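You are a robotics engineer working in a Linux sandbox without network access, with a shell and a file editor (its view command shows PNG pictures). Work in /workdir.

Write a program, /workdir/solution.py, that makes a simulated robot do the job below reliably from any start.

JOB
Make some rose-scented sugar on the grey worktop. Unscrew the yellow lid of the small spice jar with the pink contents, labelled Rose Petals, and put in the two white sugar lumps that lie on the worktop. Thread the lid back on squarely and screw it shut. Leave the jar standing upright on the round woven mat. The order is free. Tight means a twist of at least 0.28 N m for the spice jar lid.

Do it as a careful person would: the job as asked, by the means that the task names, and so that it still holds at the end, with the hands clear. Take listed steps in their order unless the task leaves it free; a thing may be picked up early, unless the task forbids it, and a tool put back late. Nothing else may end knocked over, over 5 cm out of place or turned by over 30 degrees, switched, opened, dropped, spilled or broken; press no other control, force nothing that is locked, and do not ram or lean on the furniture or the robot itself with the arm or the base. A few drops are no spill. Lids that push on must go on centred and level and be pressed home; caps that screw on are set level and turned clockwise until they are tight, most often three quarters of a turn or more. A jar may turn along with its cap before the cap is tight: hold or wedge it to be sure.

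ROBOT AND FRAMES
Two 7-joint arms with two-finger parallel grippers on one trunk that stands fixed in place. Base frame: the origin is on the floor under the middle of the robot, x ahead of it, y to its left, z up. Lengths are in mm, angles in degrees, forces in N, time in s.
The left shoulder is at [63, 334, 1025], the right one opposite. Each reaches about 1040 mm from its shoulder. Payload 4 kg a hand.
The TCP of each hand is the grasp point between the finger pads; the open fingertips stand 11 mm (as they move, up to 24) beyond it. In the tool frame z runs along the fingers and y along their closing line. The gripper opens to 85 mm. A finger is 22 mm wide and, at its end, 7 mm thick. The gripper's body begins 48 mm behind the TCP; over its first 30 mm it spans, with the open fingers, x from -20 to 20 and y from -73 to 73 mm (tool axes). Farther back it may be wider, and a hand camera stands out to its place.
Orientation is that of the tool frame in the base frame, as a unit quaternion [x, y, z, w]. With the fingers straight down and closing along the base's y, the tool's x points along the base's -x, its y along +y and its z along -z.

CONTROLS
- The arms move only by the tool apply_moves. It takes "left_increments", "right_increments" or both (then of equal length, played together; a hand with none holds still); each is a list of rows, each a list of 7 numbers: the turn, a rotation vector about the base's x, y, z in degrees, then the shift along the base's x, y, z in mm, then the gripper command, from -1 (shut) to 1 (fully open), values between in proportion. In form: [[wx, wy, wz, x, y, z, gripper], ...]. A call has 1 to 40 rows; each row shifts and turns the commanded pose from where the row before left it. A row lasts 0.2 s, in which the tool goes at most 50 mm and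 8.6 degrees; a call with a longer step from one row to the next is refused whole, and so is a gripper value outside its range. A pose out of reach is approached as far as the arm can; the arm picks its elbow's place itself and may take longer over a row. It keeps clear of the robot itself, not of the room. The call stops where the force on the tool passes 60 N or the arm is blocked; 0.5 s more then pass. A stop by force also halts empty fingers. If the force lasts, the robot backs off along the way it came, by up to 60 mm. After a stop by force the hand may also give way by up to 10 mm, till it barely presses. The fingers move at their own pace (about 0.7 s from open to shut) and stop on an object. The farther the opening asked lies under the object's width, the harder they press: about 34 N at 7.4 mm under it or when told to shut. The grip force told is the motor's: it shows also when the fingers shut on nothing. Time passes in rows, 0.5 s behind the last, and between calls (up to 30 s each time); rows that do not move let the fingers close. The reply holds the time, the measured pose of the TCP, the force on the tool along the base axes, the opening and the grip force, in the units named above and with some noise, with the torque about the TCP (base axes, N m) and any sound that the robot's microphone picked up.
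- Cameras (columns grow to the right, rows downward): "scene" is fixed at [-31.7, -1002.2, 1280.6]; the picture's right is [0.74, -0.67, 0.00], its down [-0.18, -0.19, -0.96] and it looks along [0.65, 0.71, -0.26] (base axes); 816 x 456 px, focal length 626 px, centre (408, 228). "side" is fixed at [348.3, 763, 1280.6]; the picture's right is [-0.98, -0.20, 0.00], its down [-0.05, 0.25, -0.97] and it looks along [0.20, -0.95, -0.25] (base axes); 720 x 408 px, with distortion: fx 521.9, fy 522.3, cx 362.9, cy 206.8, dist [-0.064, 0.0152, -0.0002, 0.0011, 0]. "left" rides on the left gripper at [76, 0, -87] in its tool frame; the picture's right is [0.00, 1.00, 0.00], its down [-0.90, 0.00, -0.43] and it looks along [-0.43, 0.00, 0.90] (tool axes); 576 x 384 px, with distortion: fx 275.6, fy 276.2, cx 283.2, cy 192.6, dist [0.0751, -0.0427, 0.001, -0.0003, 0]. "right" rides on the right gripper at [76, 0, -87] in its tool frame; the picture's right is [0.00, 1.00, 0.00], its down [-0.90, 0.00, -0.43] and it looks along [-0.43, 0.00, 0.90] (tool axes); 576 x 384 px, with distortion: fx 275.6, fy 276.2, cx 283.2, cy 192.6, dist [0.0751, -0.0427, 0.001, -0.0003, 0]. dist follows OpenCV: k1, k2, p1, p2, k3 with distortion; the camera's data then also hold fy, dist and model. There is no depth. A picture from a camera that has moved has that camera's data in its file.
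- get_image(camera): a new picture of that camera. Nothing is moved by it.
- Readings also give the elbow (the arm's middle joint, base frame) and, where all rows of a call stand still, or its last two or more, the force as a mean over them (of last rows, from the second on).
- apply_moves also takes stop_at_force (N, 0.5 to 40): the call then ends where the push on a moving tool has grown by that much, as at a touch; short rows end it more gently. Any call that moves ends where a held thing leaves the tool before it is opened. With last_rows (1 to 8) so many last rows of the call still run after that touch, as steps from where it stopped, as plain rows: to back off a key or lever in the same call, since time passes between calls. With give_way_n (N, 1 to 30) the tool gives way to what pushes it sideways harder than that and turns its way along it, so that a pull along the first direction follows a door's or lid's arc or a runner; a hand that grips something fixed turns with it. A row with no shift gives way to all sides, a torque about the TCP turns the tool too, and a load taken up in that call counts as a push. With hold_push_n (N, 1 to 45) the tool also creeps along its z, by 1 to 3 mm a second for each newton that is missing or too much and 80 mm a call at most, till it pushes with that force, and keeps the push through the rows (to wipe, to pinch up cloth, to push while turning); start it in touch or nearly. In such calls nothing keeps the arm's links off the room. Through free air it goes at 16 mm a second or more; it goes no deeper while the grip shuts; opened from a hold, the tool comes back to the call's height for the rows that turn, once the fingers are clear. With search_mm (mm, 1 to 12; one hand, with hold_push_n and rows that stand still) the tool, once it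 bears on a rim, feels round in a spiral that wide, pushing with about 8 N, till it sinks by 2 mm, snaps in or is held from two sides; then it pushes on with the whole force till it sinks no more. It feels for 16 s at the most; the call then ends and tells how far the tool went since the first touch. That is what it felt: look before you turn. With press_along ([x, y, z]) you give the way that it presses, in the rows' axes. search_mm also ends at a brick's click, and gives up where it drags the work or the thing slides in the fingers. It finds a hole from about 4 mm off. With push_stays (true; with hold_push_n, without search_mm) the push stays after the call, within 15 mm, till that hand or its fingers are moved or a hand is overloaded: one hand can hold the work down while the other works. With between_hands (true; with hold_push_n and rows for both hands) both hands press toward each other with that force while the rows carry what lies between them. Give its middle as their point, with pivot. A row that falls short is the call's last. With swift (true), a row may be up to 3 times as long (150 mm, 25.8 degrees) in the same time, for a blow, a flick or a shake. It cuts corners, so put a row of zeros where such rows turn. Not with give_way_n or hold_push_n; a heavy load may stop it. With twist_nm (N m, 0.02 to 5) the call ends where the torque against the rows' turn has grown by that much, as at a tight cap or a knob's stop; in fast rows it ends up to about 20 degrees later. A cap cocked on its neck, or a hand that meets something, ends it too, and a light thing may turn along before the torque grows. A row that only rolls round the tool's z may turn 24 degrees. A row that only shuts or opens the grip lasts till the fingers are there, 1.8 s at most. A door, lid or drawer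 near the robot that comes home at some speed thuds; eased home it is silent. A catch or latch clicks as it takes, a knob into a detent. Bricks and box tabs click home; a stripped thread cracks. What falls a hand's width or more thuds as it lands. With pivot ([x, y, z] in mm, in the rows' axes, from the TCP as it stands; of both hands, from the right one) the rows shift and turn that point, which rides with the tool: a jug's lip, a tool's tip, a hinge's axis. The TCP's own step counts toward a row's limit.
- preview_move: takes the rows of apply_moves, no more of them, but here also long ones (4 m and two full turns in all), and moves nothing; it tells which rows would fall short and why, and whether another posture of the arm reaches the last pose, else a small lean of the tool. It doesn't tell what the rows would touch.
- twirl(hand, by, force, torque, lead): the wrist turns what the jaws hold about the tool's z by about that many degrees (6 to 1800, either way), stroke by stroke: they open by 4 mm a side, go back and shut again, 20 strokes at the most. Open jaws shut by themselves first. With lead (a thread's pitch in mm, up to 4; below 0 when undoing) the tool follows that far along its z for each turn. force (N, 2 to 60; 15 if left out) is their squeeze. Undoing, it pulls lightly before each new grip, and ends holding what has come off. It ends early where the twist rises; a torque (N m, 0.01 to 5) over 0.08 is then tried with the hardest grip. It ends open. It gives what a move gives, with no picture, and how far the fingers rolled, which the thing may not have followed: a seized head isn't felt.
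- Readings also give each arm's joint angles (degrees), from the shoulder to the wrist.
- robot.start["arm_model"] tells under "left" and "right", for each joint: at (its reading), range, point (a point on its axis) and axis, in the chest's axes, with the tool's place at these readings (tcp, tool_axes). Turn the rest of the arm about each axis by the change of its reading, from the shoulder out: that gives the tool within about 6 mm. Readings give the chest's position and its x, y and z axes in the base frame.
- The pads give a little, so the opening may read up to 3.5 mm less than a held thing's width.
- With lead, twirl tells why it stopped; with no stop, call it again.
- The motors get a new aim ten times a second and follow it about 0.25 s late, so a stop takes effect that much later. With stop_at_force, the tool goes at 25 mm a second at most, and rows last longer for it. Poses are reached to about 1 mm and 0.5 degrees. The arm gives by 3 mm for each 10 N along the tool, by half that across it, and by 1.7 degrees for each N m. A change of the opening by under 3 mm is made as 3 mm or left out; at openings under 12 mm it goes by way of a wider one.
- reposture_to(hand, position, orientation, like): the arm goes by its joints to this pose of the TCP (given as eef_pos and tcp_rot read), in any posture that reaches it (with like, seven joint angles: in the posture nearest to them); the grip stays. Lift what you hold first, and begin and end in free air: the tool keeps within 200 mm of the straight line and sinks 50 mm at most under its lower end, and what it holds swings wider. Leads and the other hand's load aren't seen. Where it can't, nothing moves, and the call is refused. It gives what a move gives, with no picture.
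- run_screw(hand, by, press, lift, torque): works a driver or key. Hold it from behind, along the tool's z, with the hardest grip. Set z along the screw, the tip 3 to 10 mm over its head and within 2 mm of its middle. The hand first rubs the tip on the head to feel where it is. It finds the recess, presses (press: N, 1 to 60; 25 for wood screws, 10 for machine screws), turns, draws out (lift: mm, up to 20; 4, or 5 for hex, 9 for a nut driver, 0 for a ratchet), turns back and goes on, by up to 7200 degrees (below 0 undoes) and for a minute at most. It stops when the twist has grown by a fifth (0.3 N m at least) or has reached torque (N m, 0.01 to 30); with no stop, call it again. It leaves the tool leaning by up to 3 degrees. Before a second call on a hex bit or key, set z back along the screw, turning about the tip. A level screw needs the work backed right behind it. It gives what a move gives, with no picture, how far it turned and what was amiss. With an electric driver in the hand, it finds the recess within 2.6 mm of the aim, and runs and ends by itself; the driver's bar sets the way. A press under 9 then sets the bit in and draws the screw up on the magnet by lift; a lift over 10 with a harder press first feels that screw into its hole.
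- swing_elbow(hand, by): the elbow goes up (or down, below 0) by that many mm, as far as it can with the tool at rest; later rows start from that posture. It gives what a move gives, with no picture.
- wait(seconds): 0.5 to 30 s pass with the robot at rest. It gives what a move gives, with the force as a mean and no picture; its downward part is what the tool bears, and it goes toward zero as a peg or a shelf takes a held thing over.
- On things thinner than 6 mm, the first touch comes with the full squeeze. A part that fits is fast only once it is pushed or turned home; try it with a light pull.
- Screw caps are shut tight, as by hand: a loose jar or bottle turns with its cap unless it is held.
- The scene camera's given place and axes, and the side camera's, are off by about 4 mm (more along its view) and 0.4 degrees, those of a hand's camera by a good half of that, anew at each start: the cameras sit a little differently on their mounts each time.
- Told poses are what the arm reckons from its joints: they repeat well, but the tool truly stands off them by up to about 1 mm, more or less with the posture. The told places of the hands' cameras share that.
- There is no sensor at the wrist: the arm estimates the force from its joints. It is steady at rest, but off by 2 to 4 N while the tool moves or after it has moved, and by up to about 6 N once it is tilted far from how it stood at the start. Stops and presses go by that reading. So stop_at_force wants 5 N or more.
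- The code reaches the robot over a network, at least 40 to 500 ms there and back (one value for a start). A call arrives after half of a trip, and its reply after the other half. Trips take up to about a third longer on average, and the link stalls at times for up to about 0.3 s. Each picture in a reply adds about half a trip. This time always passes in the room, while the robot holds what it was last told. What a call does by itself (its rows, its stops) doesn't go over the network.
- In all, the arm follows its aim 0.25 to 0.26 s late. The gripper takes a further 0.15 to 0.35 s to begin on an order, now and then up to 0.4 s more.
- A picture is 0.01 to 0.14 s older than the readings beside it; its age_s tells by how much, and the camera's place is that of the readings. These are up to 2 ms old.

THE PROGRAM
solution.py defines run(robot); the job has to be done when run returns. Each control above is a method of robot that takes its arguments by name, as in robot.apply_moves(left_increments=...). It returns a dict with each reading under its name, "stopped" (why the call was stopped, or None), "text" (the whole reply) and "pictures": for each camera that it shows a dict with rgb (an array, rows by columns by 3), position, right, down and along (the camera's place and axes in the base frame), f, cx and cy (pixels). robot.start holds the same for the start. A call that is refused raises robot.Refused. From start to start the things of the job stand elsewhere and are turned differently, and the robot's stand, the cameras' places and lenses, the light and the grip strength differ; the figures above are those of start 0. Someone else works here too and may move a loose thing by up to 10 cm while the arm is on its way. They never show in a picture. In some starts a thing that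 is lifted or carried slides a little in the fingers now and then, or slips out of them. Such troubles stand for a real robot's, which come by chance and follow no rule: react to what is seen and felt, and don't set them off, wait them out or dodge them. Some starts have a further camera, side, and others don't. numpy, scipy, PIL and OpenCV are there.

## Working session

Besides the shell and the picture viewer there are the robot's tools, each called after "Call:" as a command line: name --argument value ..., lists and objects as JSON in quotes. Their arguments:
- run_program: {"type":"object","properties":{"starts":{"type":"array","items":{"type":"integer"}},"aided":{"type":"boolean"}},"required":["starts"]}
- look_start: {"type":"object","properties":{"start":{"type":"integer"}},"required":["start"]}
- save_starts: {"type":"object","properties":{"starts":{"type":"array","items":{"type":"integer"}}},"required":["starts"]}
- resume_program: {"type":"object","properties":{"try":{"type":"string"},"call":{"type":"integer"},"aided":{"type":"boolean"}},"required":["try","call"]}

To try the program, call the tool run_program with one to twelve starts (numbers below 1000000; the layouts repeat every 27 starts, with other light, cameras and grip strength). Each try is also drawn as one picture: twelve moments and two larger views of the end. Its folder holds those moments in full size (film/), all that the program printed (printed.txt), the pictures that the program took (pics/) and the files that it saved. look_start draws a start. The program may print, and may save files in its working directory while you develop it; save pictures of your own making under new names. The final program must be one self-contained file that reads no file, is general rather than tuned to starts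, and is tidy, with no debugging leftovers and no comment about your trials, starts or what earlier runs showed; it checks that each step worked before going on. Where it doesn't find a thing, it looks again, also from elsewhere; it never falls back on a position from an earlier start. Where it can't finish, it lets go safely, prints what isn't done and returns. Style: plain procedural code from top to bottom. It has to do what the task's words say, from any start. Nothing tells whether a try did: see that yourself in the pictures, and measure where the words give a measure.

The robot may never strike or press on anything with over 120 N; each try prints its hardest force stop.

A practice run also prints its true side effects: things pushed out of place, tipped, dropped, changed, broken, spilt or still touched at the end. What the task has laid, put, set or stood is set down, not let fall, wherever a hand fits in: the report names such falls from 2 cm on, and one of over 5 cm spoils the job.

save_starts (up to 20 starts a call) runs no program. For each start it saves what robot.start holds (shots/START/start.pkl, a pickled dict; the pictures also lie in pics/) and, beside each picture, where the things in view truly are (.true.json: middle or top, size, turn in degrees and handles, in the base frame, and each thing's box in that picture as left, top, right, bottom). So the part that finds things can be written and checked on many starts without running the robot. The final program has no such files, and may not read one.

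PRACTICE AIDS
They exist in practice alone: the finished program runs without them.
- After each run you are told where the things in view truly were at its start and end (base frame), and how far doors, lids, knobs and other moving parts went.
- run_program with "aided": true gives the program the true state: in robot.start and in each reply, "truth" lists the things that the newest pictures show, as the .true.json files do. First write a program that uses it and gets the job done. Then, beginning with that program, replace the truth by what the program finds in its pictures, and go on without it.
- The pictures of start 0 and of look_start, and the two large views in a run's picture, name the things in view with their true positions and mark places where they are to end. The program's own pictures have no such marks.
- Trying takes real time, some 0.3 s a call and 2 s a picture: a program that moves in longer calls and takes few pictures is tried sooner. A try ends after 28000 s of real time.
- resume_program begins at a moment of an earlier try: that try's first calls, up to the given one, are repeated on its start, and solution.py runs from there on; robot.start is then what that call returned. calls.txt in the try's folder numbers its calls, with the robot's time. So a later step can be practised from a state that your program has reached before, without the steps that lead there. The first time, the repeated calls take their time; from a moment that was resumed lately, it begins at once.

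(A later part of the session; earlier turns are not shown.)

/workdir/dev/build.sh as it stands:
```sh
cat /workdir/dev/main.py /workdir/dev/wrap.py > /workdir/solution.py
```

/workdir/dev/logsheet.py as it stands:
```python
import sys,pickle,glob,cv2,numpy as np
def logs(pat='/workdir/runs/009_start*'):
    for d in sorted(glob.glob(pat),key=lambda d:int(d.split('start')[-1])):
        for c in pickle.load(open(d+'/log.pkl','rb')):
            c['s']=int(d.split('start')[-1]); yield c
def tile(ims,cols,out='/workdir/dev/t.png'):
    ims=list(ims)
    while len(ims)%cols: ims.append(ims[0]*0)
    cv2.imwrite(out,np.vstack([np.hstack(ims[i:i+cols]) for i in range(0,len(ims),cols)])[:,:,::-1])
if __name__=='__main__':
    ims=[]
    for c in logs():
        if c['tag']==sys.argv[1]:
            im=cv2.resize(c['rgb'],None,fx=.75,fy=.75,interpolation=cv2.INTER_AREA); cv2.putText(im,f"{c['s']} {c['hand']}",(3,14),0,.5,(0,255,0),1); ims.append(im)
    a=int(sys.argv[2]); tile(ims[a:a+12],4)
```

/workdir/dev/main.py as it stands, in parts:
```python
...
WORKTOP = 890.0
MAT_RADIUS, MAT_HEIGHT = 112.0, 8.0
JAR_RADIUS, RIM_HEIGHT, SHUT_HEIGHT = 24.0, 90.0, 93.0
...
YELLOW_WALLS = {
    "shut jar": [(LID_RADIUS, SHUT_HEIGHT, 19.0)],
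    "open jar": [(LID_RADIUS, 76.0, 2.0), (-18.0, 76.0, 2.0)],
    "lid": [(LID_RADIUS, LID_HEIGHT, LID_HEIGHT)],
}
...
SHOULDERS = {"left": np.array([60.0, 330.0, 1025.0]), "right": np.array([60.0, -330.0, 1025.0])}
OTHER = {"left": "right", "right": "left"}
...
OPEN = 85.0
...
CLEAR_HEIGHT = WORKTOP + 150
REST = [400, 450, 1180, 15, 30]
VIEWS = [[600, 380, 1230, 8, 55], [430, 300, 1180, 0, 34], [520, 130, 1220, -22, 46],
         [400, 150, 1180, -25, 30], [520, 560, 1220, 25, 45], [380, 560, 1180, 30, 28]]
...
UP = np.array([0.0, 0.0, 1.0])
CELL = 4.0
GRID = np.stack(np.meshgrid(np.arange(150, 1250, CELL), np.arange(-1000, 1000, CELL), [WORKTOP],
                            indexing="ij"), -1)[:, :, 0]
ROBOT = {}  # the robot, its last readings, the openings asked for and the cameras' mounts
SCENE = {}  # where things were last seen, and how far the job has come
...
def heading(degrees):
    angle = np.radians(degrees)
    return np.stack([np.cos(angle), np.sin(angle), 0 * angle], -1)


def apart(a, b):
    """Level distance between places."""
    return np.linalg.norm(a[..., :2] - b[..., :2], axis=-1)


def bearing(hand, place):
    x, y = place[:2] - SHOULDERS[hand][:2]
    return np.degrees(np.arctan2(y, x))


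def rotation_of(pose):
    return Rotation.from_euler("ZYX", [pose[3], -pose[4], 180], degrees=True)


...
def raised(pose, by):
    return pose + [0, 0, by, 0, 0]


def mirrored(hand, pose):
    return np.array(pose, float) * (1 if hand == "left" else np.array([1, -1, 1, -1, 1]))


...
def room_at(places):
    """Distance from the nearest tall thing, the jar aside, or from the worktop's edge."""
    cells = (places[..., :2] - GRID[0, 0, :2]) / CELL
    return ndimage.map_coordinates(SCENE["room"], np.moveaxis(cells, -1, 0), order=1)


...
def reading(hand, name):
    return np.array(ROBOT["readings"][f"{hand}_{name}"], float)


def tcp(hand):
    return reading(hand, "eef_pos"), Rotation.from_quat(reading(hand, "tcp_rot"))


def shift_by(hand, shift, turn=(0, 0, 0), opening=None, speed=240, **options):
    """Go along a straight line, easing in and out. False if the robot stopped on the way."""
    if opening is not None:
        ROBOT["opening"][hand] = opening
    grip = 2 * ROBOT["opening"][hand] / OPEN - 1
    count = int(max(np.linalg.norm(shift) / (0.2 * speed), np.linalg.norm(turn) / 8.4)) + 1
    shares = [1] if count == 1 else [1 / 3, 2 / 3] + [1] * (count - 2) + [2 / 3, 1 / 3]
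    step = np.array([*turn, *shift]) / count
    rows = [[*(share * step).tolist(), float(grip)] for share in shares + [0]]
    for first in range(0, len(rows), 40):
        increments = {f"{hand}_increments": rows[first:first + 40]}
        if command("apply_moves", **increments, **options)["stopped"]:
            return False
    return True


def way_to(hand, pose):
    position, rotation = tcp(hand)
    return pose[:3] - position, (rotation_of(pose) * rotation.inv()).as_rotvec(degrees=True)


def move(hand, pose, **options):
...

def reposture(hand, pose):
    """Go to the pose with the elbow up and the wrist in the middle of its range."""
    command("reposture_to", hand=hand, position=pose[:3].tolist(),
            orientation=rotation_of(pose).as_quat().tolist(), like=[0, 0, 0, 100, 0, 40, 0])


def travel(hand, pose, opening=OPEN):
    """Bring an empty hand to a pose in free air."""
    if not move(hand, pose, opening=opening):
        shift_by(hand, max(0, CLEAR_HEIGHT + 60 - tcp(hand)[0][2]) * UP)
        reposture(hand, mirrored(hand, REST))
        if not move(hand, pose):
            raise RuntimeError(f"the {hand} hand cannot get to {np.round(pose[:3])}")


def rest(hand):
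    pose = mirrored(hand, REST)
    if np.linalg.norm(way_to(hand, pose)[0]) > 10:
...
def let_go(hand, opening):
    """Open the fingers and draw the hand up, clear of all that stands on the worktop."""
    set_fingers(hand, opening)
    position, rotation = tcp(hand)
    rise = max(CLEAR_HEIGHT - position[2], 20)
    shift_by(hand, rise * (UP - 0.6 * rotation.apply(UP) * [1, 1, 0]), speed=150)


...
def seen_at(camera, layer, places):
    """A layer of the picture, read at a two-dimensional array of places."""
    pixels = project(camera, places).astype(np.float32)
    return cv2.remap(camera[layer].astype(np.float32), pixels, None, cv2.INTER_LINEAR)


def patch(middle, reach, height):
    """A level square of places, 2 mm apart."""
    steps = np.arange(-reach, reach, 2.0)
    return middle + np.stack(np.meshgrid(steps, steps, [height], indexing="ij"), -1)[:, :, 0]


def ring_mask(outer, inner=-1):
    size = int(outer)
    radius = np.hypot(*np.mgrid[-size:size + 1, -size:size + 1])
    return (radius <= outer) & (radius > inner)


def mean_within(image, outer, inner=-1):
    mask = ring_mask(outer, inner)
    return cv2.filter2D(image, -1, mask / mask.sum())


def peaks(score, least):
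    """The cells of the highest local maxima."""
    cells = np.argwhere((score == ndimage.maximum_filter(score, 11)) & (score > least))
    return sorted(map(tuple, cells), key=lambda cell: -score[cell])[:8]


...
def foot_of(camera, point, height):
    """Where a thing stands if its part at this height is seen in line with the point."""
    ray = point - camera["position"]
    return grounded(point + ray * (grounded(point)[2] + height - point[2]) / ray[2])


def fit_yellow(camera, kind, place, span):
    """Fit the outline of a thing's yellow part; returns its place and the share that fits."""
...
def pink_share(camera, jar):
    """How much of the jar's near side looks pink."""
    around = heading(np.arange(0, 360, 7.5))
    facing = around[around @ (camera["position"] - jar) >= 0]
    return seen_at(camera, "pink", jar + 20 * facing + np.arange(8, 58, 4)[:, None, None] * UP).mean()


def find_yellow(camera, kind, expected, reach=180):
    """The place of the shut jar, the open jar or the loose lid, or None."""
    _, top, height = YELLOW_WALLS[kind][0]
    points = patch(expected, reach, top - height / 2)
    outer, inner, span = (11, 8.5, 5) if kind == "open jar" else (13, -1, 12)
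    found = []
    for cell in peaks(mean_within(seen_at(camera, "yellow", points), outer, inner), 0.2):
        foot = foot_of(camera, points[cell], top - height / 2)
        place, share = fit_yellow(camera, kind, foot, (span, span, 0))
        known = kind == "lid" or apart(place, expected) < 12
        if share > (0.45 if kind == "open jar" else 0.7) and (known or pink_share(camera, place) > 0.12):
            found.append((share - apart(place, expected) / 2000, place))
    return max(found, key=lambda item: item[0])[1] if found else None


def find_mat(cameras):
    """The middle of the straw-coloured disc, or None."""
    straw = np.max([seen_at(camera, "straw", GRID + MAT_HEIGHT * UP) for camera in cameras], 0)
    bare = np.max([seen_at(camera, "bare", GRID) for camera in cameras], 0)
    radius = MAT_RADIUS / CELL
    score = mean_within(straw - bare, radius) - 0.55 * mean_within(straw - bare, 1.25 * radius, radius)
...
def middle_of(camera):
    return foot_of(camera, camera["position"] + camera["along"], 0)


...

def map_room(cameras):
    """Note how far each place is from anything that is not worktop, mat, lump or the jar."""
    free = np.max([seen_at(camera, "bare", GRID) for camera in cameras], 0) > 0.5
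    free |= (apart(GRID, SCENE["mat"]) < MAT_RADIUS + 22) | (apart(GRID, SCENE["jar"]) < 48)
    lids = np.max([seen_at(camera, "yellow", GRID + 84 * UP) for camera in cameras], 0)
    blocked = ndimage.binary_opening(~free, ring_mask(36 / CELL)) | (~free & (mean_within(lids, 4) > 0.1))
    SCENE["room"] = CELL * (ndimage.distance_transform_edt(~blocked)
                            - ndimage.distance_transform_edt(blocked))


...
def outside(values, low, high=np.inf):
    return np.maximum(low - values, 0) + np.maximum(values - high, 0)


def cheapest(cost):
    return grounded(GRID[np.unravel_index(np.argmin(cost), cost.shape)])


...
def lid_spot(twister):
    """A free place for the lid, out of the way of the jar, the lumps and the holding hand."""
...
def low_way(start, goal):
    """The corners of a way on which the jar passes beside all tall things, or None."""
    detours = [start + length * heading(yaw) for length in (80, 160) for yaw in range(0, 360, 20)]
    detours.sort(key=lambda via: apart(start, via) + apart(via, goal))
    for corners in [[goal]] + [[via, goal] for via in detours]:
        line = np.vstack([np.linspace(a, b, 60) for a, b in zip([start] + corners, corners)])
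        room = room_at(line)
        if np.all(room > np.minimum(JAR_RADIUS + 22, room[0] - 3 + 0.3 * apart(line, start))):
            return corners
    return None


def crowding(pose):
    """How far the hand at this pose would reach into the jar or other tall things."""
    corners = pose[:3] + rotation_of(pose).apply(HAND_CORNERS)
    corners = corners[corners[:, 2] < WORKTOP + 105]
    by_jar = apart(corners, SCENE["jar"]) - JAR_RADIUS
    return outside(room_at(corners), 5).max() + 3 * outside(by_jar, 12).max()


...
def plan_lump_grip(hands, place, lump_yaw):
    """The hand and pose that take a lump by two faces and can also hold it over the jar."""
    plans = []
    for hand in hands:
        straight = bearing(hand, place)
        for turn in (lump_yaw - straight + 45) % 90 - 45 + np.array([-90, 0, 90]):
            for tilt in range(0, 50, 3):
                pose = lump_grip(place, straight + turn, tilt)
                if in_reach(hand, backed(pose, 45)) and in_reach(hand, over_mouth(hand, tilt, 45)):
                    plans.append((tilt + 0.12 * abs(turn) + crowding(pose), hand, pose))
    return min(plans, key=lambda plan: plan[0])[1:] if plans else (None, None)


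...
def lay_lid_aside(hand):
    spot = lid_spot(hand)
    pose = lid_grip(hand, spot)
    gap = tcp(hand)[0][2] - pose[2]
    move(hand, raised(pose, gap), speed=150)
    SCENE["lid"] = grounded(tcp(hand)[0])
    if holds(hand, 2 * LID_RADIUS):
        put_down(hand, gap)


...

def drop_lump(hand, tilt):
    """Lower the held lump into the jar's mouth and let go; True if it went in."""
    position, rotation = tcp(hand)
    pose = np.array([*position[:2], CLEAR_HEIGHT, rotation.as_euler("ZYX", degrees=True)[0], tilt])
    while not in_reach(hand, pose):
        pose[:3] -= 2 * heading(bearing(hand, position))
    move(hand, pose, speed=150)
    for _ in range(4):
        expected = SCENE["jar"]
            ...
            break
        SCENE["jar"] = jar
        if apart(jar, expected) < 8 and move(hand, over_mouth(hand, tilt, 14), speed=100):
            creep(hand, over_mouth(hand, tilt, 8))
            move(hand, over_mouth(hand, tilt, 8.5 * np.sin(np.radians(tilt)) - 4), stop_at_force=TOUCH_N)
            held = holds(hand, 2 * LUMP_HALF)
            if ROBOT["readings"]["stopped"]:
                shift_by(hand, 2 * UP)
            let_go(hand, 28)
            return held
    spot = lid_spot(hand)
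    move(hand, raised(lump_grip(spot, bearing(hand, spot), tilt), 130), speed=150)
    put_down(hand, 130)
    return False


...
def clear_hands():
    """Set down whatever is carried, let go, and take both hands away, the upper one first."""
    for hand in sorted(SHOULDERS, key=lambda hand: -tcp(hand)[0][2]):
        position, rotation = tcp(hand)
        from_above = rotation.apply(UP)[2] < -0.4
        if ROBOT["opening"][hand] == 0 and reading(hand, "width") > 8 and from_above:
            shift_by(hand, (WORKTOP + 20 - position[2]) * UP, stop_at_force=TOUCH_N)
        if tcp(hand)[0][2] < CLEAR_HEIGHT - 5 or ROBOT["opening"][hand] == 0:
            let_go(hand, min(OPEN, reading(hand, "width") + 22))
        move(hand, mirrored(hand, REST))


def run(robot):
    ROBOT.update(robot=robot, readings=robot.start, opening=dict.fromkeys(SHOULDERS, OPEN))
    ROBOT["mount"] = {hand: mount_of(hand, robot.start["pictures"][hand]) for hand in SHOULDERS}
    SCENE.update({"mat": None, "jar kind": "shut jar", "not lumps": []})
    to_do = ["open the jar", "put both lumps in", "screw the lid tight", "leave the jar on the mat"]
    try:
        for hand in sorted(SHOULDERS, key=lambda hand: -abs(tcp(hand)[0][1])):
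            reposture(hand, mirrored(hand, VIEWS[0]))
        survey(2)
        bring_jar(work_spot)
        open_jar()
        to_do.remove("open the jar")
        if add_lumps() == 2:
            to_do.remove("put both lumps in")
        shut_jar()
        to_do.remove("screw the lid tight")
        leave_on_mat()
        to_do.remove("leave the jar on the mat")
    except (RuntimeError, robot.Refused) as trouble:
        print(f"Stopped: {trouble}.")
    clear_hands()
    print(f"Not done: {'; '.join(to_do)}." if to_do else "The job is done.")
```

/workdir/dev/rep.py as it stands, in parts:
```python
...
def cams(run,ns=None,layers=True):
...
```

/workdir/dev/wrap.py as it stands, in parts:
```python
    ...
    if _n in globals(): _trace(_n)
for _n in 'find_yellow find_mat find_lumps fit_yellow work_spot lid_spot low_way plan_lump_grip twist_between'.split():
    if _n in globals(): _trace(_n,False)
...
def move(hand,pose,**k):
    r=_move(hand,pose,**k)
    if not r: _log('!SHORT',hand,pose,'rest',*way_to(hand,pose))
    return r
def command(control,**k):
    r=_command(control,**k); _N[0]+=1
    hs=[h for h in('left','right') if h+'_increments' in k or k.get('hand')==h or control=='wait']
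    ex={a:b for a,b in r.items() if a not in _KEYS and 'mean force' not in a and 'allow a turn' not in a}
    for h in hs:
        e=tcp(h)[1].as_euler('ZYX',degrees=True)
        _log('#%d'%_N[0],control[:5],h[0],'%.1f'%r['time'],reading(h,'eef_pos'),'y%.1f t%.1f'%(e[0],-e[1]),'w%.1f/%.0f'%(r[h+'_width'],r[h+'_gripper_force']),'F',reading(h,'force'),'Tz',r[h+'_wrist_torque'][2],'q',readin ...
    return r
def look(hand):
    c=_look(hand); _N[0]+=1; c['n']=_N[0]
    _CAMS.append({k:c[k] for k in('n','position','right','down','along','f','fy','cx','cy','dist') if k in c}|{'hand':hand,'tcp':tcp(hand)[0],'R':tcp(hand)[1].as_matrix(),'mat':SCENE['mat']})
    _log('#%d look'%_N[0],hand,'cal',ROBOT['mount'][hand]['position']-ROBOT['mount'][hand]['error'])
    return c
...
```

View /workdir/dev/t.png

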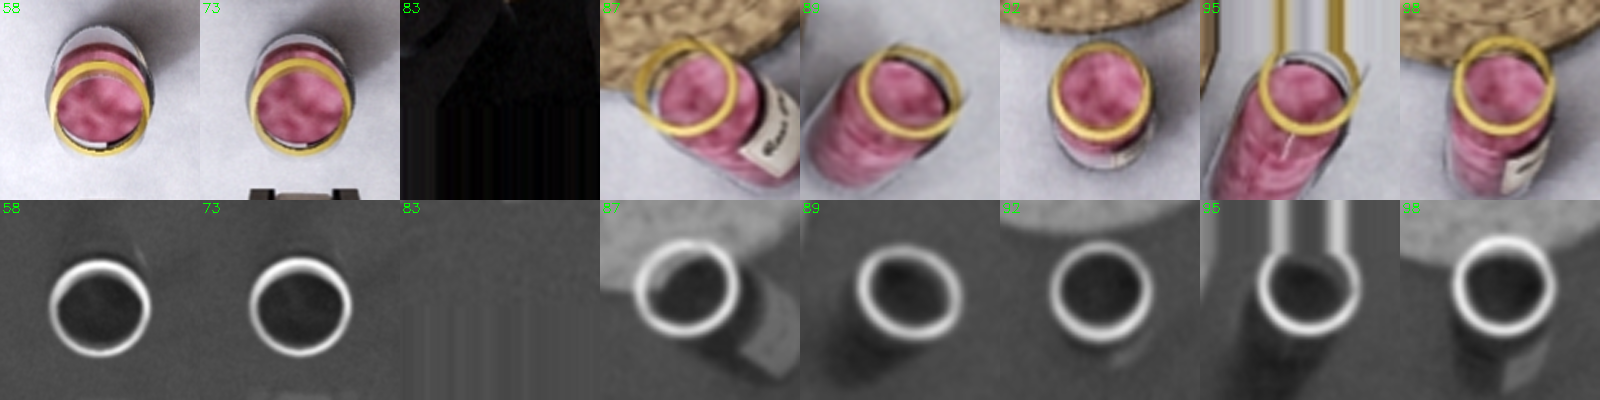

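```bash
cd /workdir/dev && cat > ed.py <<'E'
def edit(*pairs,f='/workdir/dev/main.py'):
    s=open(f).read()
    for a,b in zip(pairs[::2],pairs[1::2]):
        assert s.count(a)==1,(s.count(a),a)
        s=s.replace(a,b)
    open(f,'w').write(s)
def func(name,new,f='/workdir/dev/main.py'):
    s=open(f).read(); i=s.index('def '+name+'('); j=s.find('\n\n\n',i); j=len(s)-1 if j<0 else j
    open(f,'w').write(s[:i]+new.strip('\n')+s[j:] if new else s[:i]+s[j+3:])
E
python - <<'E'
from ed import *
func('find_yellow','''
def find_yellow(camera, kind, expected, reach=180):
    """The place of the shut jar, the open jar or the loose lid, or None."""
    _, top, height = YELLOW_WALLS[kind][0]
    points = patch(expected, reach, top - height / 2)
    if kind == "open jar":
        warm = seen_at(camera, "warm", points)
        beside = np.maximum(mean_within(warm, 7.5, 5), mean_within(warm, 14, 12))
        cells, span = peaks(mean_within(warm, 10.7, 8.8) - beside, 0.04), 5
    else:
        cells, span = peaks(mean_within(seen_at(camera, "yellow", points), 13), 0.15), 12
    guesses = [foot_of(camera, points[cell], top - height / 2) for cell in cells]
    found = []
    for guess in guesses + [expected]:
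        place, share = fit_yellow(camera, kind, guess, (span, span, 0))
        known = kind == "lid" or apart(place, expected) < 12
        if share > 0.7 and (known or pink_share(camera, place) > 0.12):
            found.append((share - apart(place, expected) / 2000, place))
    return max(found, key=lambda item: item[0])[1] if found else None
''')
func('rest','''
def rest_pose(hand):
    """A pose high up to the side, away from the jar."""
    for yaw in (20, 35, 50, 65):
        pose = mirrored(hand, [*(SHOULDERS["left"] + 510 * heading(yaw) + 115 * UP), yaw, 15])
        if SCENE["jar"] is None or apart(pose, SCENE["jar"]) > 240:
            break
    return pose


def rest(hand):
    if np.linalg.norm(way_to(hand, rest_pose(hand))[0]) > 10:
        travel(hand, rest_pose(hand))
''')
func('travel','''
def travel(hand, pose, opening=OPEN):
    """Bring an empty hand to a pose in free air; by its joints where the wrist must bend over."""
    if (tilt_of(hand) > 65) != (pose[4] > 65):
        reposture(hand, raised(pose, max(0, CLEAR_HEIGHT + 60 - pose[2])))
    if not move(hand, pose, opening=opening):
        shift_by(hand, max(0, CLEAR_HEIGHT + 60 - tcp(hand)[0][2]) * UP)
        reposture(hand, rest_pose(hand))
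        if not move(hand, pose):
            raise RuntimeError(f"the {hand} hand cannot get to {np.round(pose[:3])}")
''')
func('reposture','''
def reposture(hand, pose):
    """Go to the pose with the elbow up and the wrist in the middle of its range."""
    inward = -mirrored(hand, pose)[3]
    command("reposture_to", hand=hand, position=pose[:3].tolist(),
            orientation=rotation_of(pose).as_quat().tolist(),
            like=[float(inward), 15, 0, 100, 0, float(65 - pose[4]), 0])
''')
func('lid_spot','''
def spare_spot(hand, things):
    """A free place for the hand to lay something, clear of the things and the holding hand."""
    jar = SCENE["jar"]
    holding_hand = jar - 150 * heading(bearing(OTHER[hand], jar))
    cost = 0.2 * apart(GRID, jar) + 3 * outside(apart(GRID, SHOULDERS[hand]), 400, 610)
    cost += 3 * outside(SCENE["room"], 80) + 5 * outside(apart(GRID, SCENE["mat"]), MAT_RADIUS + 50)
    cost += 3 * outside(apart(GRID, jar), 150) + 2 * outside(apart(GRID, holding_hand), 220)
    for thing in things:
        cost += 3 * outside(apart(GRID, thing), 85)
    return cheapest(cost)
''')
func('map_room','''
def distance_from(blocked):
    return CELL * (ndimage.distance_transform_edt(~blocked) - ndimage.distance_transform_edt(blocked))


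def map_room(cameras):
    """Note how far each place is from the other tall things, and from those or the front edge."""
    free = np.max([seen_at(camera, "bare", GRID) for camera in cameras], 0) > 0.5
    free |= (apart(GRID, SCENE["mat"]) < MAT_RADIUS + 22) | (apart(GRID, SCENE["jar"]) < 48)
    lids = np.max([seen_at(camera, "yellow", GRID + 84 * UP) for camera in cameras], 0)
    blocked = ndimage.binary_opening(~free, ring_mask(36 / CELL)) | (~free & (mean_within(lids, 4) > 0.1))
    SCENE["room"] = distance_from(blocked)
    SCENE["headroom"] = distance_from(blocked & np.logical_or.accumulate(free))
''')
func('room_at','''
def read_map(name, places):
    cells = (places[..., :2] - GRID[0, 0, :2]) / CELL
    return ndimage.map_coordinates(SCENE[name], np.moveaxis(cells, -1, 0), order=1)
''')
edit('REST = [400, 450, 1180, 15, 30]\n','',
'[430, 300, 1180, 0, 34]','[440, 255, 1180, -4, 36]',
'room = room_at(line)','room = read_map("room", line)',
'outside(room_at(corners), 5)','outside(read_map("headroom", corners), 5)',
'''def shift_by(''','''def tilt_of(hand):
    return np.degrees(np.arccos(np.clip(-tcp(hand)[1].apply(UP)[2], -1, 1)))


def shift_by(''',
'''    spot = lid_spot(hand)
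    pose =''','''    spot = spare_spot(hand, SCENE["lumps"])
    pose =''',
'spot = lid_spot(hand)','spot = spare_spot(hand, SCENE["lumps"] + [SCENE["lid"]])',
'''                    plans.append((tilt + 0.12 * abs(turn) + crowding(pose), hand, pose))''',
'''                    cost = tilt + 0.15 * abs(turn) + 0.01 * apart(place, SHOULDERS[hand])
                    plans.append((cost + crowding(pose), hand, pose))''',
'''        position, rotation = tcp(hand)
        from_above = rotation.apply(UP)[2] < -0.4
        if ROBOT["opening"][hand] == 0 and reading(hand, "width") > 8 and from_above:
            shift_by(hand, (WORKTOP + 20 - position[2]) * UP''','''        if ROBOT["opening"][hand] == 0 and reading(hand, "width") > 8 and tilt_of(hand) < 65:
            shift_by(hand, (WORKTOP + 20 - tcp(hand)[0][2]) * UP''',
'move(hand, mirrored(hand, REST))','move(hand, rest_pose(hand))',
'{"mat": None, ','{"mat": None, "jar": None, ',
'''            let_go(hand, 28)
            return held''','''            let_go(hand, 28)
            return held and mouth_is_clear(hand, hover)''',
'def drop_lump(','''def mouth_is_clear(hand, pose):
    """Look into the jar: nothing white may have stayed on its rim or in its neck."""
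    move(hand, pose, opening=OPEN)
    camera = look(hand)
    mouth = patch(SCENE["jar"], 8, RIM_HEIGHT - 8)
    return seen_at(camera, "pink", mouth).mean() > 0.5


def drop_lump(''')
edit('lid_spot','spare_spot mouth_is_clear',f='wrap.py')
E
sh build.sh; python - <<'E'
from rep import *
C=cams('010_start5',[58,73,83,87,89,92,95,98])
for c in C.values(): print(c['n'],M.find_yellow(c,'open jar',M.middle_of(c),550),M.find_yellow(c,'lid',M.middle_of(c),550),M.seen_at(c,'pink',M.patch(np.array([591,-92,890.]),8,82)).mean())
E
```

```text
58 [590.79 -91.74 890.  ] [ 539.24 -231.24  890.  ] 1.0
73 [590.92 -91.95 890.  ] [ 539.18 -231.85  890.  ] 1.0
83 None [1042.44 -442.31  890.  ] 0.0
87 [589.94 -95.16 890.  ] [ 538.95 -233.31  890.  ] 0.51527405
89 [589.76 -88.84 890.  ] [ 537.54 -229.7   890.  ] 0.7044678
92 [592.14 -92.32 890.  ] [ 539.48 -232.39  890.  ] 1.0
95 [587.63 -88.15 890.  ] [ 535.75 -228.65  890.  ] 0.19221497
98 [589.78 -93.04 890.  ] [ 538.32 -233.05  890.  ] 0.95095825
```

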